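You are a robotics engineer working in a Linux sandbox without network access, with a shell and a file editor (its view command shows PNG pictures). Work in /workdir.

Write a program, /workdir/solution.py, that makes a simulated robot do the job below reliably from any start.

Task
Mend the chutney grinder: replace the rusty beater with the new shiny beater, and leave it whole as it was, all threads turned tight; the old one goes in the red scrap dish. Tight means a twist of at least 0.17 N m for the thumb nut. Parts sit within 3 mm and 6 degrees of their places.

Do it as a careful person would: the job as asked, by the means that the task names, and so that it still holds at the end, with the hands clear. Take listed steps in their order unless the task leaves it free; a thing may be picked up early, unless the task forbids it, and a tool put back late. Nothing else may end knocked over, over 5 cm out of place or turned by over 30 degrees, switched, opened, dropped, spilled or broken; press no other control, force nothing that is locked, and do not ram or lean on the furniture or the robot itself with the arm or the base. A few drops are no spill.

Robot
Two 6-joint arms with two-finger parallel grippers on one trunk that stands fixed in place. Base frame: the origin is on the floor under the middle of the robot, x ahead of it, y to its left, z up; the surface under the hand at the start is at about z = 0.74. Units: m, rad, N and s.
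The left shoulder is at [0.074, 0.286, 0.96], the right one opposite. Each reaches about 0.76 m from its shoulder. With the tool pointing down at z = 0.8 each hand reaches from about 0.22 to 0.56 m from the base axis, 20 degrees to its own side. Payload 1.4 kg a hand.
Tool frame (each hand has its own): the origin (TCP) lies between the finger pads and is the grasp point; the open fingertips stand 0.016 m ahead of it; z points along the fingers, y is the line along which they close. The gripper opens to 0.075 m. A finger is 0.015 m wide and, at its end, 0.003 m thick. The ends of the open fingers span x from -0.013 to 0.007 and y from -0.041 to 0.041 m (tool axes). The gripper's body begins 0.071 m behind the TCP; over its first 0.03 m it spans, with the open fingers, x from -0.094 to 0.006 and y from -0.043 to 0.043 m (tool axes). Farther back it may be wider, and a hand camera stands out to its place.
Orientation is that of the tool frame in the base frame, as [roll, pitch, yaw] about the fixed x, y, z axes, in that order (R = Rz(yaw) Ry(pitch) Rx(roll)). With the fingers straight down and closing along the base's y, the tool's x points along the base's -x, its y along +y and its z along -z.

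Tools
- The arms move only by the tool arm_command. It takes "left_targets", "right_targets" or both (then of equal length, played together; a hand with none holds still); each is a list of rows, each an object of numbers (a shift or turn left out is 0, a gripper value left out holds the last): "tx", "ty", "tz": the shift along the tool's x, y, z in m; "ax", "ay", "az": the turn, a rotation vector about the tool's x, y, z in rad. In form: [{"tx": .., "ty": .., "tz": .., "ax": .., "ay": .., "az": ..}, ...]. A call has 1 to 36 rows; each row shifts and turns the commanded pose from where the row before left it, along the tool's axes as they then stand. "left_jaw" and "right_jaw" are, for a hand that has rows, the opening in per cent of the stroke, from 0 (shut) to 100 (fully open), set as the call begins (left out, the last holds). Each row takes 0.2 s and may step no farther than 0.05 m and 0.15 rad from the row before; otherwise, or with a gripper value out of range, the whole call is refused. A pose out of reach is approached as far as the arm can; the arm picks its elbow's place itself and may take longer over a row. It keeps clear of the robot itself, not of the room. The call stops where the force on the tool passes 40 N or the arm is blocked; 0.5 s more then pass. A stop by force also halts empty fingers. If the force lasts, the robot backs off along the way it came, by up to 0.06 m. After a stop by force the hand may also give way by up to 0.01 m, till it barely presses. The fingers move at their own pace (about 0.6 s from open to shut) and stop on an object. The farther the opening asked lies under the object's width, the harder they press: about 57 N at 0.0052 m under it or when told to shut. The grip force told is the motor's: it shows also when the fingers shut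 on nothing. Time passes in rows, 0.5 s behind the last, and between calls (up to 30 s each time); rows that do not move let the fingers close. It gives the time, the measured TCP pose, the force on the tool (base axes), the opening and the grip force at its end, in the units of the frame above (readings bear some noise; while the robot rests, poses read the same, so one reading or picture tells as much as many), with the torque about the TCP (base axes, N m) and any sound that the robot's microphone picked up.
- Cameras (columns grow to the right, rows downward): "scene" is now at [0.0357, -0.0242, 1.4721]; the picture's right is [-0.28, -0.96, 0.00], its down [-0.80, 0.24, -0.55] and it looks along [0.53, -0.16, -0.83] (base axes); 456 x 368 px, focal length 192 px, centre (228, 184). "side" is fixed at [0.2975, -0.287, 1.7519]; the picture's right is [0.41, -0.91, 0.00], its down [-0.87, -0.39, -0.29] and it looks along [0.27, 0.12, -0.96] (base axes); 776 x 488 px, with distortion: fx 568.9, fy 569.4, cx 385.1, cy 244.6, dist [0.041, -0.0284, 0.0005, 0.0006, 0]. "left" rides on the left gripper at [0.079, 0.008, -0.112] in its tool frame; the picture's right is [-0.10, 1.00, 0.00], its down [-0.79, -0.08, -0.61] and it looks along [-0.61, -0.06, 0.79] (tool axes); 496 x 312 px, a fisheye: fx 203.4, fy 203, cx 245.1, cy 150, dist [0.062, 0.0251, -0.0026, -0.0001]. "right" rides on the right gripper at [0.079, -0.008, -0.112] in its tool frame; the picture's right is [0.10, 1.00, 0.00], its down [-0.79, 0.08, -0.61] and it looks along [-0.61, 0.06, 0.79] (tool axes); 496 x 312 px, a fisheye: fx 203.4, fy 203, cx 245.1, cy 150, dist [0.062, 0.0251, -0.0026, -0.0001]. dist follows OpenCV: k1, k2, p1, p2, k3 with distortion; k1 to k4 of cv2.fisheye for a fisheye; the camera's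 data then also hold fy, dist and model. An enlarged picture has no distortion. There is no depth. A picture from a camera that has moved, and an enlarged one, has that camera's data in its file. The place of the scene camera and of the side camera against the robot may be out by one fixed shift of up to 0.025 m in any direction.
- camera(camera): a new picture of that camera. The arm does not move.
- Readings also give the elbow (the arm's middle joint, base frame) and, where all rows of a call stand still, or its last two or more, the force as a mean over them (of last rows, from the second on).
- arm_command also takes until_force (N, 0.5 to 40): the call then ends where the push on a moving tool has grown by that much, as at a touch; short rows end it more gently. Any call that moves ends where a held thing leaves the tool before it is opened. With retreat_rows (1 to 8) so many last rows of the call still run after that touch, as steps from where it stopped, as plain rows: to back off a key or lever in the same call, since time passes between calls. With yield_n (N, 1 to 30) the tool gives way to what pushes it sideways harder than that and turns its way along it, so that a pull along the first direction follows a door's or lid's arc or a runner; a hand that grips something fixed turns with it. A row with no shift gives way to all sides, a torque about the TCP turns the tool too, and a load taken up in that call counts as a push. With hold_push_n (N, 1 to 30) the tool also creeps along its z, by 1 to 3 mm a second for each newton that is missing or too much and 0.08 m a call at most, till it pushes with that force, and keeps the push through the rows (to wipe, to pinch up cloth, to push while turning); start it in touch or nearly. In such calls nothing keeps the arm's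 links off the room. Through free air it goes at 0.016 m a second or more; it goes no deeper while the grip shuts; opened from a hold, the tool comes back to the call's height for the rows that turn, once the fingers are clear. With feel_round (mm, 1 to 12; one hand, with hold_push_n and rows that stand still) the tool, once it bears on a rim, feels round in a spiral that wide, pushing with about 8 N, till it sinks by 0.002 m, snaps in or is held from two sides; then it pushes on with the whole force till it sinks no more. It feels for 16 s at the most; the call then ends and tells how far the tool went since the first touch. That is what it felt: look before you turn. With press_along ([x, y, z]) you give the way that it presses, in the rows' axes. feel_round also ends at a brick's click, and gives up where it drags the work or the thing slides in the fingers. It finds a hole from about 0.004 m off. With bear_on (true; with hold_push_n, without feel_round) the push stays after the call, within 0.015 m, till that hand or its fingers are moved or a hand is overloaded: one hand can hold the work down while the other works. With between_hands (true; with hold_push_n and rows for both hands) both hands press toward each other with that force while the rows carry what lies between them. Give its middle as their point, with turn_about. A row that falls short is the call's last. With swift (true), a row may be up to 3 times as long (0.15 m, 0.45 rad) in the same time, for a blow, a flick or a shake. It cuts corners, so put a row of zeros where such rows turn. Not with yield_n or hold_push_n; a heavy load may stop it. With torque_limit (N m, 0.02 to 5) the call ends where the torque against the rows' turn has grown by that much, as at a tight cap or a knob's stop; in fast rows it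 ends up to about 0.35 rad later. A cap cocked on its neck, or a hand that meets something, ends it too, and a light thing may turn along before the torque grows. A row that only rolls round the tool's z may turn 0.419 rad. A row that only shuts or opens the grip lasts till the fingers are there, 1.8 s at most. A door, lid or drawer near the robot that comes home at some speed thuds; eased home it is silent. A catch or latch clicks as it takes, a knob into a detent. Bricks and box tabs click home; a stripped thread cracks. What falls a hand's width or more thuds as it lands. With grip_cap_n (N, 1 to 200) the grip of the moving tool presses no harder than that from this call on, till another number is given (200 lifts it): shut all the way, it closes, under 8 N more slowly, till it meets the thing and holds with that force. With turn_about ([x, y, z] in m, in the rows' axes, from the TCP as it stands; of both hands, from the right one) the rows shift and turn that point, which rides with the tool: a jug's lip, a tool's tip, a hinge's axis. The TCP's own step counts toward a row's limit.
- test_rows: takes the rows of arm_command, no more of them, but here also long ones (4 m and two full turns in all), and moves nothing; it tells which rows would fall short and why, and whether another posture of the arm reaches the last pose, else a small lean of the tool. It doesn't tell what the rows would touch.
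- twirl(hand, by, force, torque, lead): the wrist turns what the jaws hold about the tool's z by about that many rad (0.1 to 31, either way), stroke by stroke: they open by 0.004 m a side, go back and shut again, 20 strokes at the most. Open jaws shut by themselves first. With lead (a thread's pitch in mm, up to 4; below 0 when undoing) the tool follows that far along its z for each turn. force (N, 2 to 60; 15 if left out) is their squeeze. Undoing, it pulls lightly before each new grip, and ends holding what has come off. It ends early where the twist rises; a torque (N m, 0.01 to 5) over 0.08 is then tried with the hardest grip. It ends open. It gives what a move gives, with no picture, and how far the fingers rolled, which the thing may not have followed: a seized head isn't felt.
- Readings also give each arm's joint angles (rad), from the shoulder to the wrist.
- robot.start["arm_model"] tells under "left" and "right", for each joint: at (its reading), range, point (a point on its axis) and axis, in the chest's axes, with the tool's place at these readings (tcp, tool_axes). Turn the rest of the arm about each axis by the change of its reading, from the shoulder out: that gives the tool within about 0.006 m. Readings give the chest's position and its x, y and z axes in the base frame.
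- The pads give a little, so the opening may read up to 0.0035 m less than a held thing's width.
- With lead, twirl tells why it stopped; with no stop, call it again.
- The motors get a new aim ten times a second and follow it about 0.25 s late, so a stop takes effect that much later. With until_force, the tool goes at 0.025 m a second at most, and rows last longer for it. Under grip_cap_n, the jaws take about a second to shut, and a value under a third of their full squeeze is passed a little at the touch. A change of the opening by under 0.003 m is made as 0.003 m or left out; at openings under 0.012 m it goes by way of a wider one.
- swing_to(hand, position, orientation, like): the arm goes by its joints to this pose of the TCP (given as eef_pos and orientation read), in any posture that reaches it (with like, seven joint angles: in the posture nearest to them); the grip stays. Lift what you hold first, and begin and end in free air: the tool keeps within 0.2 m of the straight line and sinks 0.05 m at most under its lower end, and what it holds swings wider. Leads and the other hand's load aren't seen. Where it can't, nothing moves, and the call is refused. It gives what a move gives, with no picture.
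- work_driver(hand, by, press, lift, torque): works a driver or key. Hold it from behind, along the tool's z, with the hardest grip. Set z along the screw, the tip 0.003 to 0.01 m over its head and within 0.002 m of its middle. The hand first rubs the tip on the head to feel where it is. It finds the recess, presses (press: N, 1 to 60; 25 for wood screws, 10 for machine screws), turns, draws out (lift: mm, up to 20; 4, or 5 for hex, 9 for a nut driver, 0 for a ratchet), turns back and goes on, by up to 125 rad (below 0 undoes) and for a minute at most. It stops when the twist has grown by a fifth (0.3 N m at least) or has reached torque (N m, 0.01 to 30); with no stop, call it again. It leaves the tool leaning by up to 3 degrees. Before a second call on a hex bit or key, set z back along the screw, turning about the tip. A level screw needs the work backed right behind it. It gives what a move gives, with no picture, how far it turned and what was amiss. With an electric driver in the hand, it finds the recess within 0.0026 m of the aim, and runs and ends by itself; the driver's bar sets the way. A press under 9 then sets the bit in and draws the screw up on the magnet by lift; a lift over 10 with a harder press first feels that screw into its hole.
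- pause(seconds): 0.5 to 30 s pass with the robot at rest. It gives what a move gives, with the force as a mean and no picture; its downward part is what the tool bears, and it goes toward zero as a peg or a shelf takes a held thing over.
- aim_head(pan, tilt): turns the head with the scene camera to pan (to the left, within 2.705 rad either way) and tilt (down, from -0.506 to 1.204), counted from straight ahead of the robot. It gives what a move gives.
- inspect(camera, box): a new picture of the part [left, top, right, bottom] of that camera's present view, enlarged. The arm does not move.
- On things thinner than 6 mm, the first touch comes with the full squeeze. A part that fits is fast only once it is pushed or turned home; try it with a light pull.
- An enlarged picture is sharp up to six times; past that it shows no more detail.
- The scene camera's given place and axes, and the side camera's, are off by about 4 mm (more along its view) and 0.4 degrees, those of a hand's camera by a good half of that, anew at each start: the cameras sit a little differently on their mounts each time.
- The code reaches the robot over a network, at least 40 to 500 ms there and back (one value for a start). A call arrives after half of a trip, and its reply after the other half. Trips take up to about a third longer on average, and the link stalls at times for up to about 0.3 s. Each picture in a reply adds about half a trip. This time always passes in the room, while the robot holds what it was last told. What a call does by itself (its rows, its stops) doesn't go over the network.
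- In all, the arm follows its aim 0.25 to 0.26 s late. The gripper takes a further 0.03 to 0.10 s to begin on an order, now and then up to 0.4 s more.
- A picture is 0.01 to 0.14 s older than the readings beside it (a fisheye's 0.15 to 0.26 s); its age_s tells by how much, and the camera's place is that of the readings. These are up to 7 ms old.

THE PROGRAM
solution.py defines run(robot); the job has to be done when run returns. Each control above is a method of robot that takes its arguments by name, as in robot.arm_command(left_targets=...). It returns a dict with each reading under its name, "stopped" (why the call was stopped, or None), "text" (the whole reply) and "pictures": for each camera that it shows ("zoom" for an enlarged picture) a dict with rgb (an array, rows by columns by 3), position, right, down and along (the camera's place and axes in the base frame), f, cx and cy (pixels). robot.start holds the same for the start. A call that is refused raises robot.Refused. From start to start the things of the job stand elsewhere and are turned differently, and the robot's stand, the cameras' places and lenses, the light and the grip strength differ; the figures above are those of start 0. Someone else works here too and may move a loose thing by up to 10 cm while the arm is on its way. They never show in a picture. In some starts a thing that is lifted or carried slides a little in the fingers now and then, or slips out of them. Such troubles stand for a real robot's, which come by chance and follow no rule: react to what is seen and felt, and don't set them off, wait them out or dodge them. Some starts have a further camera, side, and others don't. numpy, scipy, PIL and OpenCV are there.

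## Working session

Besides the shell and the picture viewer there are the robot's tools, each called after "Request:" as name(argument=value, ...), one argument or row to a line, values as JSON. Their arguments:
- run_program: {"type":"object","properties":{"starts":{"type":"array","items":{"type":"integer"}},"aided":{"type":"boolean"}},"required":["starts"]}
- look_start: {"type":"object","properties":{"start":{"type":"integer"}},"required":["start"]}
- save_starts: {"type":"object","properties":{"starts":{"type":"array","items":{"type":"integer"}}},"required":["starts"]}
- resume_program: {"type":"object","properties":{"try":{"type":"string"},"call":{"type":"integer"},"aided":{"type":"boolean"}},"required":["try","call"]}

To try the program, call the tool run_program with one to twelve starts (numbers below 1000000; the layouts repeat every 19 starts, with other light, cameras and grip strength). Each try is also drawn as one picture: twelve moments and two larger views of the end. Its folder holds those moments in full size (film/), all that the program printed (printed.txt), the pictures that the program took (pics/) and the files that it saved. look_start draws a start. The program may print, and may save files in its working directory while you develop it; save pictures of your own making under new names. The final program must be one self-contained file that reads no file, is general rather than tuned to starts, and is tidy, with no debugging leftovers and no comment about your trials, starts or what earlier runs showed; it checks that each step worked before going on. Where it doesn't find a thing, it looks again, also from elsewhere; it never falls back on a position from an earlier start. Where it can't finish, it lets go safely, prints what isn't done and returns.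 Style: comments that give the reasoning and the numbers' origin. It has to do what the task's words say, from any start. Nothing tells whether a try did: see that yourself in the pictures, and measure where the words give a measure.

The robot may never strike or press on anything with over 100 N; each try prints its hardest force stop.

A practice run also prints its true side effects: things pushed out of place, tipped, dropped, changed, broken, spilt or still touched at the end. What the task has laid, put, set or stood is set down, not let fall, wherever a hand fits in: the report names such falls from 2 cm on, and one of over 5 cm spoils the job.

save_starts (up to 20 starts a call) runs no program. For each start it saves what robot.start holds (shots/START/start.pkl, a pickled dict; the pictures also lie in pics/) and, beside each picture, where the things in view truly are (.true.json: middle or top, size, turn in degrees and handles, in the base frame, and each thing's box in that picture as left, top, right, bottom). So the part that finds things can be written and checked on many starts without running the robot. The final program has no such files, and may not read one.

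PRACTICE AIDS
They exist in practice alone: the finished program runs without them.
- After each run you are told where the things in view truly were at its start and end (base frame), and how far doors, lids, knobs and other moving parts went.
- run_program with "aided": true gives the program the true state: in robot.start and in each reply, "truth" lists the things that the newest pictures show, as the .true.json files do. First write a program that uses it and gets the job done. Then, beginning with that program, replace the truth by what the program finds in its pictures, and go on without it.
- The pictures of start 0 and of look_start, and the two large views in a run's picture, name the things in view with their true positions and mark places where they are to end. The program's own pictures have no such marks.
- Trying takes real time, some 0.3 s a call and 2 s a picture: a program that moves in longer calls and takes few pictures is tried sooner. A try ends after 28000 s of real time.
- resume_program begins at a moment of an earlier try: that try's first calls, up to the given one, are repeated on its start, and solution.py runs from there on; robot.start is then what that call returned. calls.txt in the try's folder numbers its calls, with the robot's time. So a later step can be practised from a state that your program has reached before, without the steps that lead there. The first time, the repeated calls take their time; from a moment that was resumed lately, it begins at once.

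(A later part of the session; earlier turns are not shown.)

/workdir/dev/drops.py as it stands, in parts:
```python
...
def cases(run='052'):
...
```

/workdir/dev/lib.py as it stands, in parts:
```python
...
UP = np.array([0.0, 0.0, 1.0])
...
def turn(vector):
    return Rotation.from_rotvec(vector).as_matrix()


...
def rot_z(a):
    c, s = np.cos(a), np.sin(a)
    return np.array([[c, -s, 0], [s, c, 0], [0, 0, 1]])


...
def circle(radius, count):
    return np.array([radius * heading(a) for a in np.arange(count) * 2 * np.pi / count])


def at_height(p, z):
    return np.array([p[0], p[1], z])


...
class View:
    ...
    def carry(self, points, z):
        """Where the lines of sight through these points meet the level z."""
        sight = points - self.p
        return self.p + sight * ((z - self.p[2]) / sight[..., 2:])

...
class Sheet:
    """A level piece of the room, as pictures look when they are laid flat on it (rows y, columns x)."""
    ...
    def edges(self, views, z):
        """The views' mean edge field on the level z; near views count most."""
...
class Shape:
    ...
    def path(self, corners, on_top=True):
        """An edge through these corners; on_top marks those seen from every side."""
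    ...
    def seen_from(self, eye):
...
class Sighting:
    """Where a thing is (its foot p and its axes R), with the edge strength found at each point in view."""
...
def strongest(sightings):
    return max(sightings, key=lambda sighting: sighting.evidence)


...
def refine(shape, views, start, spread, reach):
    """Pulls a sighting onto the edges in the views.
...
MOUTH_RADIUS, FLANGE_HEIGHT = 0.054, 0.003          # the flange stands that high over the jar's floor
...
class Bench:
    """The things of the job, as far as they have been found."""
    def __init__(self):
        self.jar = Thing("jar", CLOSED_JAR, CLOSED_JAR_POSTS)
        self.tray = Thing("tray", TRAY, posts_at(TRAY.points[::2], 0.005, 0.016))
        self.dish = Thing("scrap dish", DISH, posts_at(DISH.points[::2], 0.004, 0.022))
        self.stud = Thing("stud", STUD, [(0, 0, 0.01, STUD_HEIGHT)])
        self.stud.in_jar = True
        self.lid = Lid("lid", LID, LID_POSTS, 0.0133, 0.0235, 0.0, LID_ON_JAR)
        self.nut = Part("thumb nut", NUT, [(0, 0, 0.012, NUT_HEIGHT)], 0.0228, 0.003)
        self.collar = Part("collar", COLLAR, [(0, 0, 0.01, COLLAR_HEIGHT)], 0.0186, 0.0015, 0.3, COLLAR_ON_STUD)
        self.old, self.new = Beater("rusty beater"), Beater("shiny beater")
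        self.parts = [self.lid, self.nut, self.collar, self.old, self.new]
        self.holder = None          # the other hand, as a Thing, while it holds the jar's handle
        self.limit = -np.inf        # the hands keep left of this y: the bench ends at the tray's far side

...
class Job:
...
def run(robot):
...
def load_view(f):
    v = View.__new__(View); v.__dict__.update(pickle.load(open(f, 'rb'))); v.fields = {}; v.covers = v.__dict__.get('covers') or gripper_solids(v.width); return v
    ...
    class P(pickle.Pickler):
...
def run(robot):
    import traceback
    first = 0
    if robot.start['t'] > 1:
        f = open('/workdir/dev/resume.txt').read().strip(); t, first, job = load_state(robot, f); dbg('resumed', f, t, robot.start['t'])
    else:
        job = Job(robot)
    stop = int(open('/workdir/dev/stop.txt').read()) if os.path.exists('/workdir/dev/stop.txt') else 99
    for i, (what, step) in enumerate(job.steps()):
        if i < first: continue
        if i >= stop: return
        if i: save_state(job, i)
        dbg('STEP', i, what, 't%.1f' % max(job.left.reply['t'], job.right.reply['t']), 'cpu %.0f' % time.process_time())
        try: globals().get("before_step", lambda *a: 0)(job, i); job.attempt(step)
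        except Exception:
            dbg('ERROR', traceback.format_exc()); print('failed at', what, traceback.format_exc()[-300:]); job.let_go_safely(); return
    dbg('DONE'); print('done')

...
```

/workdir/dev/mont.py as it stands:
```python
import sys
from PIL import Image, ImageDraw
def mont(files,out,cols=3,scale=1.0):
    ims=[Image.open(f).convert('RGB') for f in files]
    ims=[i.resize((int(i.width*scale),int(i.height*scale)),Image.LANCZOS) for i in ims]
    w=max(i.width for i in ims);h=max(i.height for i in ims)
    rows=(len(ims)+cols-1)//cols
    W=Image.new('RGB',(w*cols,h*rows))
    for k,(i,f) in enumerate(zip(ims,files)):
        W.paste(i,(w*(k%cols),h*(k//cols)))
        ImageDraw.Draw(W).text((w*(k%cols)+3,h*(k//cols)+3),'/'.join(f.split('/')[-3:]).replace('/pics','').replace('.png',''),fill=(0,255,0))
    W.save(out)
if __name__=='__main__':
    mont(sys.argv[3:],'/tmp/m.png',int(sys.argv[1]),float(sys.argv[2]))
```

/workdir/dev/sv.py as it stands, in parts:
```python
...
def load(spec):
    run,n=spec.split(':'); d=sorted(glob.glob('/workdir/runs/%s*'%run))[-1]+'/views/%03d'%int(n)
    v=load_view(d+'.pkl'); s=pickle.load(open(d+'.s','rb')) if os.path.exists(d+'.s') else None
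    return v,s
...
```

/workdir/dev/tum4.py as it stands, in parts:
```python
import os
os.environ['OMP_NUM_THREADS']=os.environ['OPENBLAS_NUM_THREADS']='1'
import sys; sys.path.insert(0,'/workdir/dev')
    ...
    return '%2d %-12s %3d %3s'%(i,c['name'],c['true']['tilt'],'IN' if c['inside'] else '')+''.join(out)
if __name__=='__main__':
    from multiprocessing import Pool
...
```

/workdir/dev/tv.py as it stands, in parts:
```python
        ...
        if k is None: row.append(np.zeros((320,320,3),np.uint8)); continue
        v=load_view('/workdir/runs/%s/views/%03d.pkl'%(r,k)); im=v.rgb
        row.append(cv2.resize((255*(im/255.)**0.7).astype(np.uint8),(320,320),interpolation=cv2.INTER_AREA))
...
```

View /tmp/m.png

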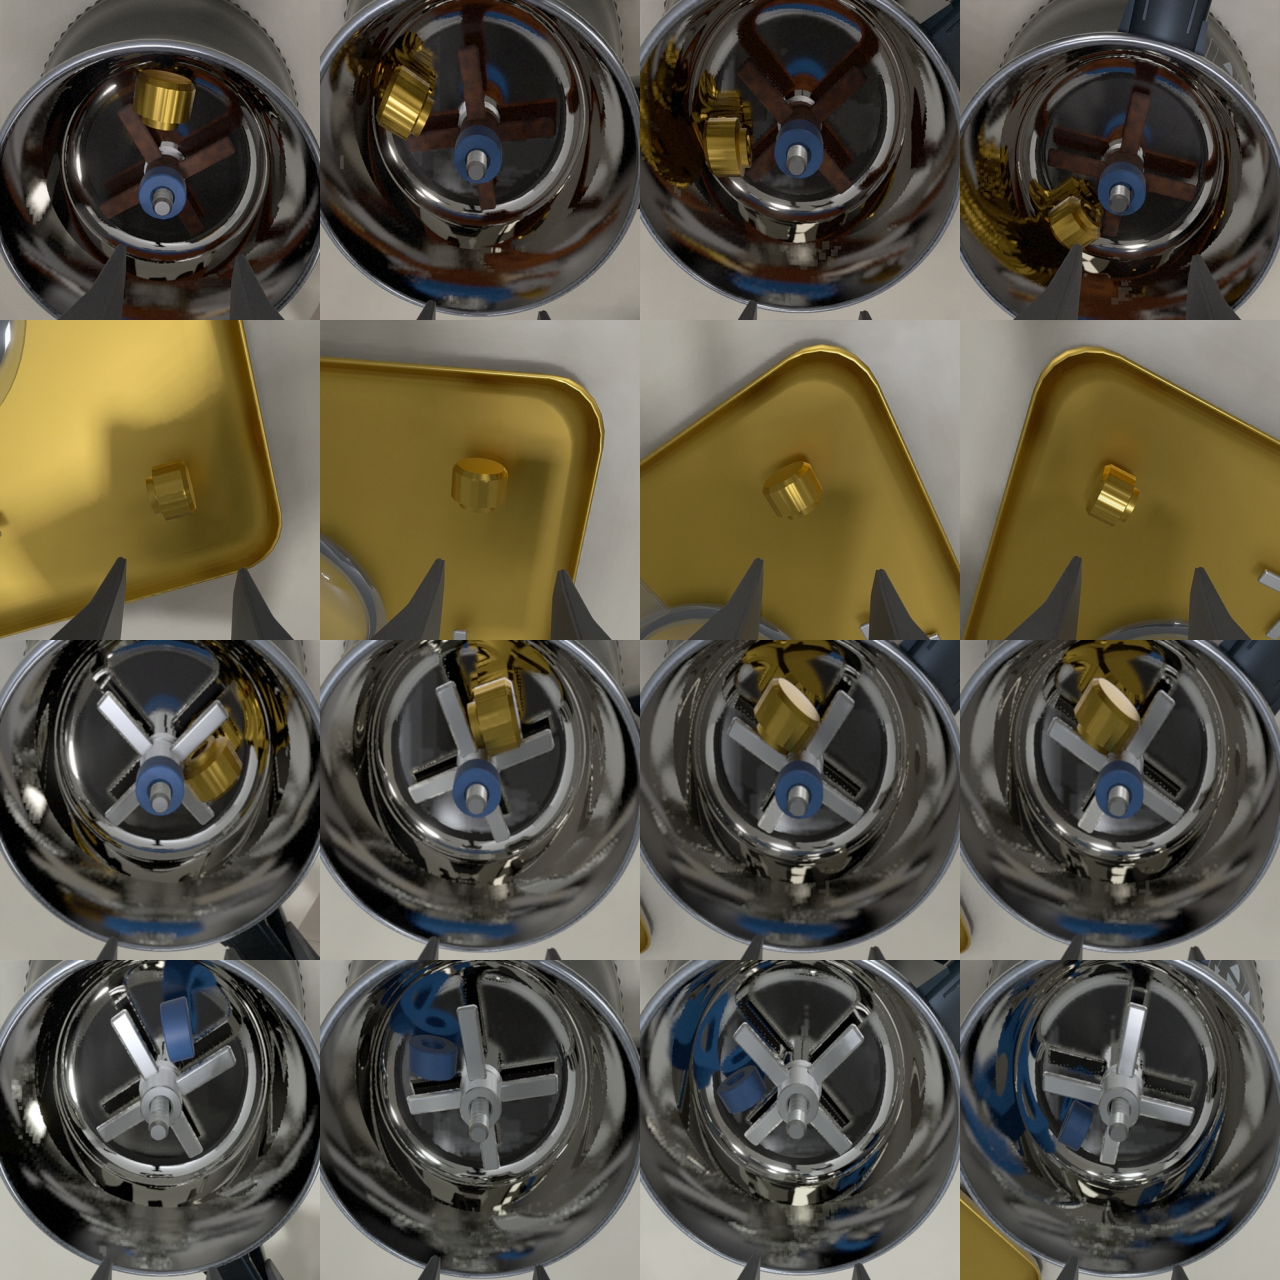

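```bash
cd /workdir && cat > dev/tcases.py <<'EOF'
import os
os.environ['OMP_NUM_THREADS']=os.environ['OPENBLAS_NUM_THREADS']='1'
import sys; sys.path.insert(0,'/workdir/dev')
import glob,pickle
from lib import *
import lib, drops
cv2.setNumThreads(1)
def allcases():
    out=[]
    for i,c in enumerate(drops.cases()):
        around=c['stud']-FLANGE_HEIGHT*UP if c['inside'] else at_height(c['targets'][-1],0.744)
        out.append(dict(id='d%d'%i,run=c['run'],name=c['name'],nums=c['nums'],around=around,mouth=at_height(around,0.851) if c['inside'] else None,true=c['true']))
    for f in sorted(glob.glob('/workdir/runs/05[3-9]_start*/views/*.t')):
        D=pickle.load(open(f,'rb')); run=f.split('/')[-3]; D.update(id='%s:%d'%(run.replace('_start','.')[1:],D['nums'][0]),run=run); out.append(D)
    for c in out:
        t=c['true'].get('centre')
        c['there']=t is not None and np.abs(t-c['around'])[:2].max()<0.058 and (c['mouth'] is not None)==(t[2]>0.78)
    return out
def views(c):
    V=[lib.load_view('/workdir/runs/%s/views/%03d.pkl'%(c['run'],n)) for n in c['nums']]
    for v in V: v.mouth=c['mouth']
    return V
def part_of(c):
    B=Bench(); return {'thumb nut':B.nut,'collar':B.collar,'rusty beater':B.old,'shiny beater':B.new}[c['name']]
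def from_truth(c):
    V=views(c); part=part_of(c); shape=part.loose_shape; T=np.array(c['true']['centre']); tilt=np.radians(c['true']['tilt'])
    S=[]
    for a in circle(1,int(16*np.sin(tilt))+1):
        for yaw in shape.yaws[::4]:
            R=turn(tilt*a)@rot_z(yaw)
            S.append(refine(shape,V,Sighting(T-R[:,2]*part.height/2,R),[0.004]*3+[0.15]*3,0.005))
    s=strongest(S); s=refine(shape,V,s,[0.003]*3+[0.1]*3,0.002)
    return s
def one(c):
    s=from_truth(c); part=part_of(c)
    return c['id'],s.p,s.R,'%s %s %s tilt %.0f/%d d=%s fit %.2f ev %.0f'%(c['id'],c['name'],'IN' if c['mouth'] is not None else 'out',np.degrees(s.tilt),c['true']['tilt'],((s.p+s.R[:,2]*part.height/2-c['true']['centre'])*1000).round(0),s.fit,s.evidence)
if __name__=='__main__':
    from multiprocessing import Pool
    C=[c for c in allcases() if c['there'] and ('beater' not in c['name'] or c['id'] in('d13','d37')) and 30<c['true']['tilt']<150]
    out={}
    with Pool(2) as P:
        for r in P.imap(one,C): print(r[3],flush=True); out[r[0]]=r[1:3]
    pickle.dump(out,open('/tmp/tt.pkl','wb'))
    A=allcases(); print(len(A),sum(c['there'] for c in A))
EOF
time python3 dev/tcases.py; cat dev/ov.py | head -40
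```

```text
d0 thumb nut IN tilt 148/149 d=[-2. -5.  0.] fit 0.75 ev 382
d13 rusty beater IN tilt 107/107 d=[-3.  1.  2.] fit 0.52 ev 206
d18 collar IN tilt 89/90 d=[-3.  1. -3.] fit 0.31 ev 7
d27 collar out tilt 88/90 d=[-2.  3.  1.] fit 0.74 ev 248
d30 collar IN tilt 92/90 d=[3. 0. 2.] fit 0.39 ev 56
d33 collar IN tilt 91/90 d=[-3.  4.  2.] fit 0.66 ev 222
d37 rusty beater IN tilt 62/62 d=[-3. -1.  2.] fit 0.51 ev 260
53.0:44 thumb nut IN tilt 89/90 d=[-2. -4.  4.] fit 0.57 ev 280
53.0:52 thumb nut IN tilt 89/90 d=[-3. -5.  4.] fit 0.56 ev 265
53.1:46 thumb nut out tilt 90/90 d=[-4.  2.  3.] fit 0.58 ev 298
53.1:54 thumb nut out tilt 90/90 d=[-4.  2.  3.] fit 0.58 ev 299
53.11:75 thumb nut IN tilt 90/90 d=[-2. -1.  4.] fit 0.56 ev 279
53.11:83 thumb nut IN tilt 90/90 d=[-2. -0.  3.] fit 0.55 ev 269
53.2:71 thumb nut IN tilt 89/90 d=[-2.  1.  3.] fit 0.56 ev 272
53.2:79 thumb nut IN tilt 89/90 d=[-3.  1.  3.] fit 0.56 ev 278
53.2:115 thumb nut IN tilt 89/90 d=[-3.  1.  2.] fit 0.56 ev 271
53.2:123 thumb nut IN tilt 89/90 d=[-3.  2.  3.] fit 0.56 ev 273
53.5:61 collar IN tilt 119/90 d=[-1. -4.  5.] fit 0.36 ev 37
53.5:65 collar IN tilt 109/90 d=[-2. -2. -1.] fit 0.32 ev 16
53.5:73 collar IN tilt 109/90 d=[-2. -2. -2.] fit 0.33 ev 20
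53.5:77 collar IN tilt 108/94 d=[-1. -2.  8.] fit 0.28 ev -7
53.5:85 collar IN tilt 103/94 d=[-1. -2.  4.] fit 0.33 ev 20
53.9:58 thumb nut IN tilt 92/90 d=[-2.  4. -1.] fit 0.29 ev -11
53.9:66 thumb nut IN tilt 92/90 d=[-0. -0.  5.] fit 0.29 ev -4
161 68
import sys; sys.path.insert(0,'/workdir/dev')
from lib import *
from PIL import Image
from mont import mont
def V(run,*ns):
    import glob
    d=sorted(glob.glob('/workdir/runs/%s*'%run))[-1]
    return [load_view(d+'/views/%03d.pkl'%n) for n in ns]
_K=[0]
def nudged(views,s):
    import copy
    out=[]
    for v,n in zip(views,s.nudges):
        w=copy.copy(v);w.c=v.c+n*v.f;out.append(w)
    return out
def overlay(shape,v,s,gain=1.3,crop=None,up=1):
    im=np.clip(v.rgb.astype(float)*gain,0,255).astype(np.uint8)
    P=np.zeros((0,3))
    if shape is not None:
        P,_=shape.seen_from((v.p-s.p)@s.R);P=s.p+P@s.R.T
    px=v.project(P);ok=v.shows(P,px)
    if crop:
        c=v.project(s.p+s.R[:,2]*crop[1]);h=int(crop[0]*v.f[0]/np.linalg.norm(s.p-v.p));o=np.rint(c-h).astype(int);up=496/(2*h)
        im=cv2.warpAffine(im,np.array([[up,0,-o[0]*up+up/2-.5],[0,up,-o[1]*up+up/2-.5]]),(496,496),flags=cv2.INTER_CUBIC);px=(px-o)*up
    for u in px[ok]: cv2.circle(im,tuple(np.rint((u-0.5)*8).astype(int)),9,(0,255,0),-1,cv2.LINE_AA,3)
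    _K[0]+=1;f='/tmp/ov%d.png'%_K[0];Image.fromarray(im).save(f);return f
def rzmap(views,s,rs,zs,blur=1.2,half=None):
    out=np.zeros((len(zs),len(rs)));a=np.linspace(0,2*np.pi,90,endpoint=False);cnt=0
    for v in views:
        F=edge_field(v.rgb,blur);F=np.stack([F.real,F.imag],-1).astype(np.float32)
        U=np.stack([np.cos(a),np.sin(a),0*a],1);T=np.stack([-np.sin(a),np.cos(a),0*a],1)
        P=s.p+(rs[None,:,None,None]*U+zs[:,None,None,None]*UP)@s.R.T
        px=v.project(P);t=v.project(P+1e-5*T@s.R.T)-px;t=t@[1,1j];t/=abs(t)
        ok=v.shows(P,px)
        e=v.sample(F,px)@[1,1j];out+=(ok*np.maximum((-e*np.conj(t)**2).real,0)).sum(-1);cnt=cnt+ok.sum(-1)
    return out/np.maximum(cnt,30)
def show_rz(M,rs,zs,name,thr=0.3):
    pk=np.argwhere((M==ndimage.maximum_filter(M,5))&(M>thr));pk=sorted(pk,key=lambda k:-M[tuple(k)])[:10]
    print(name,' '.join('(r%.1f z%.1f %.2f)'%(rs[j]*1e3,zs[i]*1e3,M[i,j]) for i,j in pk))
    f='/tmp/rz_%s.png'%name;Image.fromarray(np.clip(M*300,0,255).astype(np.uint8)[::-1]).resize((len(rs)*400//len(zs),400),Image.NEAREST).save(f);return f
real	0m14.148s
user	0m26.659s
sys	0m0.437s
```

```bash
cd /workdir && sed -n 95,192p src/p1_geom.py; cat > dev/t5.py <<'EOF'
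from tcases import *
import copy
def sat(V,a,b):
    out=[]
    for v in V:
        w=copy.copy(v); L=np.log(v.rgb+25.0); m=L.mean(-1,keepdims=True); w.rgb=(np.exp(5+a*(m-5)+b*(L-m))-25).astype(np.float32); w.fields={}; out.append(w)
    return out
MODES=[(1,1),(.5,2),(.25,2),(0,2)]
def side(shape,V,s):
    return max(refine(shape,V,Sighting(s.p+d,s.R),[0.001]*3+[0.02]*3,0.001).fit for d in circle(0.008,12))
def one(c):
    V=views(c); part=part_of(c); shape=part.loose_shape; txt=''
    T=np.array(c['true']['centre']) if c['true'] else np.zeros(3)
    if c['there']:
        s=from_truth(c)
    else:
        s=Sighting(c['p'],c['R'])
    for m in MODES:
        W=sat(V,*m)
        if c['there']:
            R=[turn(np.radians(c['true']['tilt'])*a) for a in circle(1,12)] if 'beater' not in c['name'] and 30<c['true']['tilt']<150 else []
            r=strongest([refine(shape,W,g,[0.003]*3+[0.15]*3,0.004) for g in [s]+[Sighting(T-R[:,2]*part.height/2,R) for R in R]])
        else: r=refine(shape,W,s,[0.003]*3+[0.15]*3,0.003)
        txt+=' | %.2f %.2f'%(r.fit,r.fit-side(shape,W,r))+(' t%3.0f'%np.degrees(r.tilt) if c['there'] else '')
    return '%-10s %s %-6s %3s %3s'%(c['id'],'T' if c['there'] else 'F',c['name'][-6:],'IN' if c['mouth'] is not None else '',c['true'].get('tilt') if c['there'] else '')+txt
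if __name__=='__main__':
    from multiprocessing import Pool
    A=allcases(); ids='d18 d27 d30 d33 d9 d13 d37 d19 d26 d20 53.0:44 53.1:46 53.11:75 53.2:71 53.5:61 53.5:77 53.9:58'.split()
    F='53.0:76 53.0:112 53.1:94 53.1:114 53.1:118 53.2:103 53.2:107 53.2:147 53.3:49 53.10:86 53.10:90 53.10:106 53.5:89 53.1:66'.split()
    C=[c for c in A if c['id'] in ids]+[c for c in A if c['id'] in F]
    with Pool(2) as P:
        for r in P.imap(one,C): print(r,flush=True)
EOF
cd dev && time python3 t5.py
```

```text
    R = R @ rot_y(q[1])
    p = p + UPPER_ARM * R[:, 2]
    R = R @ rot_y(q[2] - np.pi / 2)
    p = p + R @ FOREARM
    R = R @ rot_y(q[3] - np.pi / 2)
    p = p + R @ WRIST
    R = R @ rot_x(s * (q[4] - np.pi / 2)) @ rot_z(s * q[5]) @ HANGING
    return p + R @ WRIST_TO_TCP, R


def inverse(hand, p, R):
    """Joint angles (elbow up) for a tool pose, or None if the arm is too short."""
    s = SIDE[hand]
    wrist = p - R @ WRIST_TO_TCP - shoulder(hand)
    swing = np.arctan2(wrist[1], wrist[0])
    M = rot_z(-swing) @ R @ HANGING
    pitch = np.arctan2(M[0, 2], M[2, 2])
    side = -np.arcsin(np.clip(M[1, 2], -1, 1))
    roll = np.arctan2(M[1, 0], M[1, 1])
    end = rot_z(-swing) @ wrist - [0.02, 0, 0] - rot_y(pitch) @ WRIST
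    span = np.hypot(end[0], end[2])
    cosine = (UPPER_ARM ** 2 + span ** 2 - FOREARM @ FOREARM) / (2 * UPPER_ARM * span)
    if abs(cosine) > 1:
        return None
    upper = np.arctan2(end[0], end[2]) - np.arccos(cosine)
    fore = end - UPPER_ARM * np.array([np.sin(upper), 0, np.cos(upper)])
    fore = np.arctan2(FOREARM[2], FOREARM[0]) - np.arctan2(fore[2], fore[0])
    return np.array([-s * swing, upper, fore - upper + np.pi / 2, pitch - fore + np.pi / 2,
                     np.pi / 2 + s * side, s * roll])


# ---------------------------------------------------------------- pictures

class View:
    """A picture with its lens and its camera's pose (the columns of R: right, down, along)."""

    mouth = None        # the middle of the jar's mouth, if only what shows through that counts

    def __init__(self, picture):
        self.rgb = np.ascontiguousarray(picture["rgb"])
        self.f = np.array([picture["f"], picture.get("fy", picture["f"])], float)
        self.c = np.array([picture["cx"], picture["cy"]], float)
        self.k = np.array(picture["dist"], float) if picture.get("model") == "fisheye" else None
        u, _, v = np.linalg.svd(np.array([picture[a] for a in ("right", "down", "along")], float).T)
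        self.p, self.R = np.array(picture["position"], float), u @ v
        self.size = np.array(self.rgb.shape[1::-1])
        self.fields = {}    # edge fields, by their blur

    def project(self, points):
        """Picture coordinates, counted from the corner of the first pixel."""
        x = (np.asarray(points, float) - self.p) @ self.R
        if self.k is None:
            return self.c + self.f * x[..., :2] / np.maximum(x[..., 2:], 1e-6)
        r = np.maximum(np.hypot(x[..., 0], x[..., 1]), 1e-9)
        angle = np.minimum(np.arctan2(r, x[..., 2]), 1.6)
        angle = angle * np.polyval([*self.k[::-1], 1], angle ** 2)
        return self.c + self.f * x[..., :2] * (angle / r)[..., None]

    def bearings(self, pixels):
        """Unit rays in the camera's own axes."""
        x = (np.asarray(pixels, float) - self.c) / self.f
        r = np.maximum(np.hypot(x[..., 0], x[..., 1]), 1e-9)
        if self.k is None:
            angle = np.arctan(r)
        else:
            angle = r.copy()
            for _ in range(8):
                slope = np.polyval([*(self.k * [3, 5, 7, 9])[::-1], 1], angle ** 2)
                angle = angle - (angle * np.polyval([*self.k[::-1], 1], angle ** 2) - r) / slope
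        return np.concatenate([x * (np.sin(angle) / r)[..., None], np.cos(angle)[..., None]], -1)

    def carry(self, points, z):
        """Where the lines of sight through these points meet the level z."""
        sight = points - self.p
        return self.p + sight * ((z - self.p[2]) / sight[..., 2:])

    def shows(self, points, pixels):
        """Which of the points, projected to these pixels, are in the picture and not behind the hand."""
        sight = points - self.p
        shown = np.all((pixels > 3) & (pixels < self.size - 3), axis=-1)
        shown &= sight @ self.R[:, 2] > 0.45 * np.linalg.norm(sight, axis=-1)     # the fisheye's circle
        if self.mouth is not None:
            shown &= np.linalg.norm(self.carry(points, self.mouth[2]) - self.mouth, axis=-1) < MOUTH_RADIUS
        p, R = self.tool
        for solid in self.covers:
            shown[shown] = ~blocked((self.p - p) @ R, (points[shown] - p) @ R, solid)
        return shown

    def sample(self, image, pixels):
        """Values of an image of this view's size at picture coordinates (any array shape)."""
        flat = (pixels.reshape(-1, 2) - 0.5).astype(np.float32)
        padded = np.zeros((len(flat) // 1000 * 1000 + 1000, 2), np.float32)     # remap wants short rows
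        padded[:len(flat)] = flat
        values = cv2.remap(image, padded.reshape(-1, 1000, 2), None, cv2.INTER_LINEAR,
                           borderMode=cv2.BORDER_REPLICATE)
        return values.reshape(len(padded), -1)[:len(flat)].reshape(pixels.shape[:-1] + image.shape[2:])


d9         T collar  IN   0 | 0.68 0.40 t  1 | 0.67 0.41 t  1 | 0.64 0.39 t  1 | 0.59 0.37 t  2
d13        T beater  IN 107 | 0.52 0.24 t107 | 0.47 0.21 t107 | 0.43 0.17 t107 | 0.40 0.15 t107
d18        T collar  IN  90 | 0.32 -0.06 t 88 | 0.34 -0.01 t 87 | 0.31 0.01 t 86 | 0.27 0.00 t 88
d19        T beater  IN  11 | 0.55 0.25 t 10 | 0.35 0.07 t  9 | 0.31 0.07 t  9 | 0.28 0.04 t  5
d20        T mb nut     180 | 0.77 0.53 t180 | 0.73 0.47 t180 | 0.69 0.42 t180 | 0.66 0.39 t180
d26        T mb nut  IN 180 | 0.71 0.50 t179 | 0.66 0.45 t180 | 0.60 0.39 t179 | 0.54 0.33 t179
d27        T collar      90 | 0.74 0.47 t 89 | 0.70 0.46 t 89 | 0.68 0.43 t 89 | 0.67 0.42 t 89
d30        T collar  IN  90 | 0.38 -0.11 t 92 | 0.34 -0.10 t 93 | 0.31 -0.09 t 91 | 0.31 -0.03 t 89
d33        T collar  IN  90 | 0.65 0.31 t 90 | 0.62 0.32 t 91 | 0.56 0.20 t 92 | 0.49 0.20 t 89
d37        T beater  IN  62 | 0.51 0.23 t 62 | 0.48 0.22 t 60 | 0.47 0.21 t 60 | 0.47 0.20 t 61
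53.0:44    T mb nut  IN  90 | 0.57 0.26 t 89 | 0.54 0.24 t 89 | 0.51 0.21 t 89 | 0.49 0.18 t 89
53.1:46    T mb nut      90 | 0.58 0.35 t 90 | 0.54 0.31 t 90 | 0.51 0.29 t 89 | 0.49 0.28 t 89
53.11:75   T mb nut  IN  90 | 0.57 0.28 t 90 | 0.56 0.29 t 90 | 0.54 0.26 t 90 | 0.51 0.26 t 90
53.2:71    T mb nut  IN  90 | 0.56 0.25 t 89 | 0.55 0.25 t 89 | 0.53 0.23 t 89 | 0.50 0.22 t 89
53.5:61    T collar  IN  90 | 0.36 0.04 t121 | 0.38 0.05 t122 | 0.37 0.05 t122 | 0.31 0.01 t123
53.5:77    T collar  IN  94 | 0.28 0.06 t111 | 0.25 0.03 t111 | 0.24 0.02 t111 | 0.22 -0.00 t109
53.9:58    T mb nut  IN  90 | 0.36 0.08 t 90 | 0.42 0.13 t 92 | 0.41 0.12 t 92 | 0.40 0.13 t 93
53.0:76    F mb nut         | 0.50 0.03 | 0.45 -0.01 | 0.41 0.01 | 0.33 -0.00
53.0:112   F mb nut         | 0.51 -0.02 | 0.44 -0.02 | 0.36 -0.03 | 0.34 -0.03
53.1:66    F mb nut  IN     | 0.41 0.03 | 0.41 0.01 | 0.41 0.03 | 0.28 0.02
53.1:94    F mb nut         | 0.52 0.01 | 0.44 0.01 | 0.37 -0.00 | 0.36 -0.02
53.1:114   F mb nut         | 0.62 0.01 | 0.59 0.01 | 0.56 0.01 | 0.48 0.00
53.1:118   F mb nut         | 0.59 -0.00 | 0.45 -0.01 | 0.40 -0.00 | 0.35 -0.01
53.10:86   F collar  IN     | 0.52 0.04 | 0.50 0.04 | 0.50 0.06 | 0.31 -0.01
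53.10:90   F collar  IN     | 0.46 -0.01 | 0.45 -0.03 | 0.43 -0.04 | 0.37 0.03
53.10:106  F collar         | 0.46 -0.00 | 0.35 -0.01 | 0.33 -0.01 | 0.33 -0.00
53.2:103   F mb nut         | 0.56 0.01 | 0.50 0.01 | 0.43 0.01 | 0.41 -0.03
53.2:107   F mb nut         | 0.50 0.05 | 0.46 0.03 | 0.43 0.04 | 0.44 -0.02
53.2:147   F mb nut         | 0.62 0.02 | 0.60 0.02 | 0.54 0.02 | 0.15 -0.01
53.3:49    F collar         | 0.51 0.02 | 0.53 0.05 | 0.52 0.05 | 0.51 0.04
53.5:89    F collar         | 0.51 0.10 | 0.49 0.10 | 0.43 0.08 | 0.21 0.01
real	0m57.333s
user	1m48.499s
sys	0m1.407s
```

```bash
cd /workdir && cat > dev/t6.py <<'EOF'
from tcases import *
import time
from numpy.lib.stride_tricks import sliding_window_view
P=dict(dil=3,grid=0.002,ring=1.0,chance=0.0,local=0.0,k=1.0,n=12)
for a in sys.argv[1:]:
    if '=' in a: k,v=a.split('='); P[k]=float(v)
def st(shape, views, places, count):
    around, middle = places.mean((0, 1, 2)), shape.points[:, 2].max() / 2 * UP
    size=np.linalg.norm(shape.points-middle,axis=1).max()
    step=P['k']*shape.spacing
    half=int(1.6*size/step); reach = np.ptp(places[..., 0]) / 2 + 0.008
    sheet = Sheet(around - reach - half*step, around + reach+half*step, step)
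    n=len(sheet.x)-2*half
    W=[]
    for view in views:
        field=sheet.edges([view], around[2])
        C=[]
        for k in range(12):
            c=cv2.dilate(np.maximum((-field*np.exp(-2j*np.pi*k/12)).real,0).astype(np.float32),np.ones((int(P['dil']),)*2,np.uint8))
            C.append(c-P['chance']-P['local']*cv2.GaussianBlur(c,(0,0),0.006/step))
        W.append(sliding_window_view(np.array(C),(n,n),axis=(1,2)))
    cells = [np.clip(sheet.cells(view.carry(places, around[2]) - around + reach), 0, n-1) for view in views]
    cells=[np.moveaxis(c@[1,n],0,-1) for c in cells]
    N=int(P['n'])
    turns = [turn(tilt * axis) @ rot_z(yaw) for tilt in np.linspace(0, np.pi, N+1)
             for axis in circle(1, int(2*N * np.sin(tilt)) + 1) for yaw in shape.yaws[::3]]
    r=int(round(0.008/P['grid'])); ring=cv2.circle(np.zeros((2*r+1,2*r+1),np.uint8),(r,r),r,1)
    found=[]
    for R in turns:
        score = 0
        for view, w, cell in zip(views, W, cells):
            points, tangents = shape.seen_from((view.p - around) @ R + middle)
            at, ahead = (view.carry(around + (p - middle) @ R.T, around[2]) for p in (points, points + 1e-5 * tangents))
            k=np.rint(np.angle((ahead-at)@[1,1j,0])*12/np.pi).astype(int)%12
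            x,y=np.clip(sheet.cells(at-around)+half,0,2*half).T
            score=score+w[k,y,x].sum(0).ravel()[cell]
        score=score-P['ring']*cv2.dilate(score,ring)
        i,j,h=np.unravel_index(score.argmax(),score.shape)
        found.append((score.max(),Sighting(places[h,i,j]-R@middle,R)))
    found.sort(key=lambda f:-f[0])
    return [f[1] for f in found[:count]]
def side(shape,V,s):
    return max(refine(shape,V,Sighting(s.p+d,s.R),[0.001]*3+[0.02]*3,0.001).fit for d in circle(0.008,12))
def one(c):
    V=views(c); part=part_of(c); shape=part.loose_shape; around=c['around']; t0=time.process_time()
    T=np.array(c['true']['centre'])
    sheet=Sheet(around-0.06,around+0.06,P['grid'])
    low=min((0.004,0.018,0.038),key=lambda l:abs(around[2]+l+0.006-T[2]))
    places=np.array([sheet.points(around[2]+low+rise) for rise in np.arange(7)*0.002])
    G=st(shape,V,places,40); t1=time.process_time()-t0
    for k,g in enumerate(G):
        if np.linalg.norm(g.p+g.R[:,2]*part.height/2-T)<0.012:
            s=refine(shape,V,g,[0.003]*3+[0.15]*3,3*shape.spacing); t=np.degrees(s.tilt)
            if s.fit>0.47 and min(abs(t-c['true']['tilt']),abs(180-t-c['true']['tilt']))<15: return '%s=%d(%.2f)'%(c['id'],k,s.fit),t1
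    return '%s=--'%c['id'],t1
if __name__=='__main__':
    from multiprocessing import Pool
    ids=[a for a in sys.argv[1:] if '=' not in a] or 'd18 d27 d30 d33 d9 d26 d35 d0 53.0:44 53.1:46 53.11:75 53.2:71 53.5:61 53.5:65 53.5:77 53.9:58 53.9:66 53.11:57'.split()
    C=[c for c in allcases() if c['id'] in ids]
    with Pool(2) as Q: R=Q.map(one,C,1)
    print(sys.argv[1:],' '.join(r[0] for r in R),'cpu %.1f'%np.mean([r[1] for r in R]))
EOF
cd dev && time python3 t6.py && python3 t6.py dil=1 && python3 t6.py ring=0 local=1
```

```text
[] d0=0(0.75) d9=0(0.68) d18=-- d26=8(0.71) d27=0(0.74) d30=3(0.61) d33=0(0.67) d35=7(0.78) 53.0:44=34(0.50) 53.1:46=0(0.58) 53.11:57=0(0.70) 53.11:75=13(0.56) 53.2:71=8(0.56) 53.5:61=5(0.64) 53.5:65=3(0.63) 53.5:77=-- 53.9:58=9(0.55) 53.9:66=11(0.53) cpu 1.7
['dil=1'] d0=0(0.75) d9=0(0.68) d18=-- d26=7(0.71) d27=0(0.74) d30=0(0.61) d33=0(0.67) d35=0(0.78) 53.0:44=17(0.50) 53.1:46=0(0.58) 53.11:57=0(0.70) 53.11:75=12(0.57) 53.2:71=2(0.56) 53.5:61=14(0.67) 53.5:65=7(0.68) 53.5:77=-- 53.9:58=4(0.48) 53.9:66=2(0.53) cpu 1.9
['ring=0', 'local=1'] d0=0(0.75) d9=0(0.68) d18=39(0.67) d26=8(0.71) d27=0(0.74) d30=1(0.65) d33=0(0.67) d35=5(0.78) 53.0:44=0(0.57) 53.1:46=0(0.58) 53.11:57=0(0.70) 53.11:75=0(0.56) 53.2:71=0(0.56) 53.5:61=5(0.67) 53.5:65=5(0.68) 53.5:77=-- 53.9:58=0(0.55) 53.9:66=0(0.53) cpu 2.0
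real	0m19.748s
user	0m35.595s
sys	0m0.267s
```

```bash
cd /workdir/dev && python3 t6.py ring=0 local=1 dil=1; python3 t6.py ring=0 local=1.3 ; python3 t6.py ring=0 local=1.5 dil=1;  python3 t6.py ring=0.5 local=1; B="d2 d6 d13 d16 d19 d25 d31 d34 d37 53.4:64"; python3 t6.py ring=0 local=1 k=1.3 $B; python3 t6.py ring=0 local=1 k=1.7 $B
```

```text
['ring=0', 'local=1', 'dil=1'] d0=2(0.75) d9=1(0.68) d18=26(0.67) d26=14(0.71) d27=0(0.74) d30=0(0.61) d33=0(0.67) d35=1(0.78) 53.0:44=0(0.50) 53.1:46=4(0.58) 53.11:57=0(0.70) 53.11:75=0(0.57) 53.2:71=1(0.56) 53.5:61=12(0.67) 53.5:65=12(0.68) 53.5:77=-- 53.9:58=0(0.55) 53.9:66=0(0.53) cpu 2.2
['ring=0', 'local=1.3'] d0=2(0.75) d9=0(0.68) d18=3(0.67) d26=9(0.71) d27=0(0.74) d30=1(0.65) d33=0(0.67) d35=5(0.78) 53.0:44=2(0.57) 53.1:46=0(0.58) 53.11:57=0(0.70) 53.11:75=6(0.56) 53.2:71=1(0.56) 53.5:61=2(0.67) 53.5:65=2(0.68) 53.5:77=-- 53.9:58=3(0.55) 53.9:66=0(0.53) cpu 1.8
['ring=0', 'local=1.5', 'dil=1'] d0=2(0.75) d9=0(0.68) d18=4(0.67) d26=18(0.71) d27=0(0.74) d30=0(0.61) d33=0(0.67) d35=1(0.78) 53.0:44=4(0.50) 53.1:46=4(0.58) 53.11:57=0(0.70) 53.11:75=3(0.57) 53.2:71=2(0.56) 53.5:61=11(0.67) 53.5:65=8(0.68) 53.5:77=-- 53.9:58=1(0.55) 53.9:66=0(0.53) cpu 2.0
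['ring=0.5', 'local=1'] d0=0(0.75) d9=0(0.68) d18=-- d26=8(0.71) d27=0(0.74) d30=0(0.65) d33=0(0.67) d35=5(0.78) 53.0:44=10(0.53) 53.1:46=0(0.58) 53.11:57=0(0.70) 53.11:75=6(0.56) 53.2:71=0(0.56) 53.5:61=3(0.67) 53.5:65=5(0.68) 53.5:77=-- 53.9:58=2(0.55) 53.9:66=0(0.53) cpu 2.1
['ring=0', 'local=1', 'k=1.3', 'd2', 'd6', 'd13', 'd16', 'd19', 'd25', 'd31', 'd34', 'd37', '53.4:64'] d2=0(0.55) d6=0(0.68) d13=-- d16=0(0.73) d19=-- d25=1(0.59) d31=0(0.63) d34=1(0.56) d37=-- 53.4:64=0(0.56) cpu 14.9
['ring=0', 'local=1', 'k=1.7', 'd2', 'd6', 'd13', 'd16', 'd19', 'd25', 'd31', 'd34', 'd37', '53.4:64'] d2=8(0.55) d6=18(0.68) d13=-- d16=5(0.57) d19=-- d25=0(0.59) d31=0(0.63) d34=7(0.57) d37=-- 53.4:64=7(0.75) cpu 8.4
```

```bash
cd /workdir/dev && B="d2 d6 d13 d16 d19 d25 d31 d34 d37 53.4:64"; python3 t6.py ring=0 local=1.3 k=1.2 $B | cut -d']' -f2; python3 t6.py ring=0 local=1.3 k=1.2 dil=1 $B | cut -d']' -f2;  python3 t6.py ring=0 local=1.3 k=1.2 | cut -d']' -f2
```

```text
 d2=0(0.55) d6=0(0.68) d13=-- d16=8(0.73) d19=-- d25=-- d31=0(0.63) d34=0(0.57) d37=-- 53.4:64=0(0.57) cpu 18.4
 d2=0(0.55) d6=0(0.68) d13=-- d16=0(0.73) d19=3(0.55) d25=0(0.59) d31=0(0.63) d34=5(0.52) d37=-- 53.4:64=0(0.65) cpu 19.9
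 d0=0(0.75) d9=15(0.68) d18=7(0.65) d26=15(0.59) d27=0(0.74) d30=0(0.65) d33=0(0.67) d35=1(0.49) 53.0:44=4(0.53) 53.1:46=0(0.58) 53.11:57=0(0.70) 53.11:75=5(0.56) 53.2:71=2(0.56) 53.5:61=7(0.67) 53.5:65=9(0.68) 53.5:77=-- 53.9:58=4(0.55) 53.9:66=1(0.53) cpu 1.4
```

```bash
cd /workdir && sed -n '/NOTE DROP/,$p' runs/053_start7/out.txt | grep -v "^ *File\|^    " | cut -c1-220 | head -24; echo; sed -n '/PLAN cost 0.95/,$p' runs/053_start4/out.txt | grep -v "^ *File\|^    " | cut -c1-330 | head -14;  sed -n 1,58p src/p3_arm.py
```

```text
NOTE DROP lid 0.3 [ 0.4059 -0.1476  0.9111] 0.05944800131670458
  . r t245.1 n6 {'jaw': 33.2} [ 0.3918 -0.2656  0.9023] e [-0.7  0.1 -0.4] [-0.1  0.2 -0.1] F [ 4.3 -0.2  0.4] T [-0.04  0.02 -0.05] w 0.0248 g 0.0 
  . r t246.7 n3 {'jaw': 0.0} [ 0.3923 -0.2656  0.9025] e [-0.2  0.1 -0.2] [-0.1  0.2 -0.2] F [ 0.1 -0.1 -0. ] T [0.01 0.02 0.  ] w 0.0 g 38.2 
NOTE the lid slipped out of the fingers
  . r t248.4 n3 {'jaw': 39.07} [ 0.3924 -0.2656  0.9026] e [-0.1  0.1 -0.1] [-0.1  0.2 -0.2] F [ 0.1 -0.2 -0. ] T [ 0.01  0.05 -0.01] w 0.029 g 0.0 
  . r t249.9 n3  [ 0.3929 -0.2651  0.9414] e [ 0.4  0.6 -1.3] [-0.2  0.3 -0.1] F [ 0.1 -1.1 -1.7] T [-0.02 -0.03  0.04] w 0.029 g 0.0 
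  . r t251.0 n1 {'swing': 1} [ 0.393  -0.2651  0.9415] e [ 0.5  0.6 -1.2] [-0.1  0.2 -0.1] F [ 0.4  0.6 -1. ] T [ 0.   -0.03 -0.02] w 0.029 g 0.0 
  . r t254.1 n11  [ 0.3933 -0.2581  0.8403] e [-0.4 -0.1  1.1] [ 0.  -0.  -0.3] F [-0.7 -0.4  1.1] T [-0.03  0.02 -0.04] w 0.029 g 0.1 
  view 34 r
S r v34 lid [ 0.3878 -0.3354  0.7392] y88 t0.1 fit [0.3, 0.29, 0.29, 0.29, 0.29, 0.29, 0.29, 0.28, 0.28, 0.28, 0.28, 0.28, 0.27] dguess [ -3.8 -70.3  -4.8] dtrue [ 7.9 11.8 -5.8] y53 t152
  . r t256.8 n1 {'swing': 1} [ 0.3931 -0.258   0.8401] e [-0.6 -0.   0.9] [-0.   0.  -0.3] F [-0.7  0.   0.9] T [-0.01  0.05  0.  ] w 0.029 g 0.0 
  . r t259.3 n8  [ 0.371  -0.2603  0.8933] e [-0.5  0.  -1.6] [ 0.   0.  -0.3] F [ 1.1  0.  -1.1] T [ 0.01 -0.04 -0.03] w 0.029 g 0.0 
  view 35 r
S r v35 lid [ 0.3896 -0.3494  0.738 ] y-144 t0.1 fit [0.33, 0.33, 0.33, 0.33, 0.32, 0.32, 0.32, 0.32, 0.31, 0.31, 0.31, 0.3, 0.27] dguess [ -2.1 -84.3  -6. ] dtrue [ 9.6 -2.1 -7. ] y1 t152
  . r t262.2 n1 {'swing': 1} [ 0.371  -0.2603  0.8934] e [-0.5  0.  -1.5] [ 0.   0.  -0.2] F [ 1.7  0.6 -1.1] T [-0.01 -0.03 -0.02] w 0.029 g 0.1 
  . r t264.8 n9  [ 0.2705 -0.2613  0.8948] e [-0.8 -0.1 -0.1] [-0.1  0.3 -0.2] F [ 2.2 -0.3  0.4] T [-0.02  0.05 -0.03] w 0.029 g 0.0 
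  view 36 r
S r v36 lid [ 0.381  -0.344   0.7389] y-134 t0.2 fit [0.37, 0.37, 0.37, 0.37, 0.37, 0.36, 0.36, 0.36, 0.36, 0.36, 0.36, 0.36, 0.36, 0.36, 0.36, 0.36, 0.35, 0.35, 0.34, 0.34, 0.34, 0.28, 0.28] dguess [-10.6 -78.9  -5.1] d
  . r t268.0 n1 {'swing': 1} [ 0.2702 -0.2613  0.895 ] e [-1.1 -0.1  0.1] [-0.1  0.3 -0.2] F [ 1.8 -0.5  0.9] T [-0.03  0.06  0.  ] w 0.029 g 0.1 
  . r t271.1 n11  [ 0.3965 -0.359   0.839 ] e [ 0.9 -0.1 -0.2] [-0.  -0.4  0.2] F [-3.4  0.5  0.1] T [ 0.01 -0.01  0.02] w 0.029 g 0.1 
  view 37 r
S r v37 lid [ 0.3897 -0.3371  0.7482] y-32 t0.1 fit [0.37, 0.36, 0.36, 0.36, 0.36, 0.36, 0.35, 0.35, 0.35, 0.35, 0.34, 0.32, 0.31] dguess [ -2.  -72.    4.2] dtrue [ 9.7 10.2  3.2] y-67 t152
  . r t274.0 n1 {'swing': 1} [ 0.3964 -0.3591  0.8392] e [ 0.8 -0.2 -0. ] [-0.  -0.4  0.2] F [-2.1  0.7  0.2] T [ 0.   -0.04 -0.01] w 0.029 g 0.0 
  . r t276.8 n10  [ 0.4743 -0.2594  0.8392] e [-0.9  0.2  1.7] [ 0.2  0.1 -0.3] F [-0.7  0.3  1.2] T [0.   0.03 0.03] w 0.029 g 0.0 

PLAN cost 0.95 yaw 0.85 lean -0.30 side -0.01 w 0.0228 room 1.4 margin 0.15 [ 0.3882 -0.1129  0.8175]
  . r t999.7 n1 {'swing': 1} [ 0.4387 -0.1032  0.8882] e [ 0.2  0.8 -0.4] [0.1 0.  0.3] F [0.9 0.1 0.4] T [ 0.   -0.01  0.05] w 0.0389 g 0.1 
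  . r t1004.3 n20 {'jaw': 43.73} [ 0.3655 -0.1262  0.8669] e [-7.1 -4.4  9.4] [-1.   1.2 -0.2] F [-3.9 -0.7  7.5] T [-0.01 -0.12  0.03] w 0.033 g 0.1 
  . r t1005.4 n2  [ 0.3655 -0.1263  0.8634] e [-22.7 -13.4  31. ] [-4.3  4.5 -0.1] F [ 0.7  6.8 28.7] T [-0.07 -0.55  0.19] w 0.0327 g 0.0 
  . r t1006.8 n4  [ 0.3588 -0.1329  0.8658] e [-29.4 -20.   48.3] [-6.3  5.5  0.1] F [-0.5  1.5  6.5] T [-0.09 -0.12  0.05] w 0.033 g 0.0 ['stopped in row 4 (right hand): the force on the tool passed its limit at 46 N (the readings are from after the stop); the commanded pose is now the measured one']
  . r t1007.7 n1 {'swing': 1} [ 0.3593 -0.1322  0.8656] e [ 0.5  0.7 -0.1] [-0.1 -0.4  0. ] F [2.6 2.7 4.6] T [ 0.01 -0.1   0.02] w 0.033 g 0.0 
ERROR Traceback (most recent call last):
<run_path>.Slipped: the thumb nut slipped out of the fingers

During handling of the above exception, another exception occurred:

Traceback (most recent call last):
<run_path>.Failed: the right hand can't reach [ 0.348 -0.139  0.879]

# ---------------------------------------------------------------- moving an arm

STILL = {"tx": 0.0}


def read_pose(reply, hand):
    return (np.array(reply[hand + "_eef_pos"], float),
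            Rotation.from_euler("xyz", reply[hand + "_orientation"]).as_matrix())


def between(a, b, share):
    return a[0] + share * (b[0] - a[0]), a[1] @ turn(share * turn_of(a[1].T @ b[1]))


def pieces(a, b, step, angle):
    return int(max(1, np.ceil(np.linalg.norm(b[0] - a[0]) / step),
                   np.ceil(np.linalg.norm(turn_of(a[1].T @ b[1])) / angle)))


def rows_between(a, b):
    """Rows for arm_command from pose a to pose b, inside its limits of 0.05 m and 0.15 rad a row."""
    n = pieces(a, b, 0.048, 0.145)
    rows = []
    for i in range(n):
        (p0, R0), (p1, R1) = between(a, b, i / n), between(a, b, (i + 1) / n)
        values = np.r_[R0.T @ (p1 - p0), turn_of(R0.T @ R1)]
        rows.append(dict(zip(("tx", "ty", "tz", "ax", "ay", "az"), map(float, values))))
    return rows


class Arm:
    """One arm, driven in true coordinates. p and R are its aim; pose() tells where it has got to."""

    def __init__(self, robot, hand):
        self.robot, self.hand, self.side = robot, hand, SIDE[hand]
        self.reply, self.steady = robot.start, True
        self.lens = View(robot.start["pictures"][hand])
        self.errors = ArmErrors(hand, read_pose(robot.start, hand), self.lens)
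        self.aim_here()

    # ------------------------------------------------------------ readings

    def pose(self):
        raw = read_pose(self.reply, self.hand)
        q = inverse(self.hand, *raw)
        if q is None:       # only noise can put a reading beyond the stretched arm
            q = self.joint_angles()
        return self.errors.tool(q)

    def joint_angles(self):
        """As read; the third of the seven is not a joint of this arm."""
        return np.array(self.reply[self.hand + "_joint angles"])[[0, 1, 3, 4, 5, 6]]

    def aim_here(self):
        """After a stop the hand's aim is where it stands; the robot is told so before the next move."""
        self.p, self.R = self.pose()
        self.unsure = True
```

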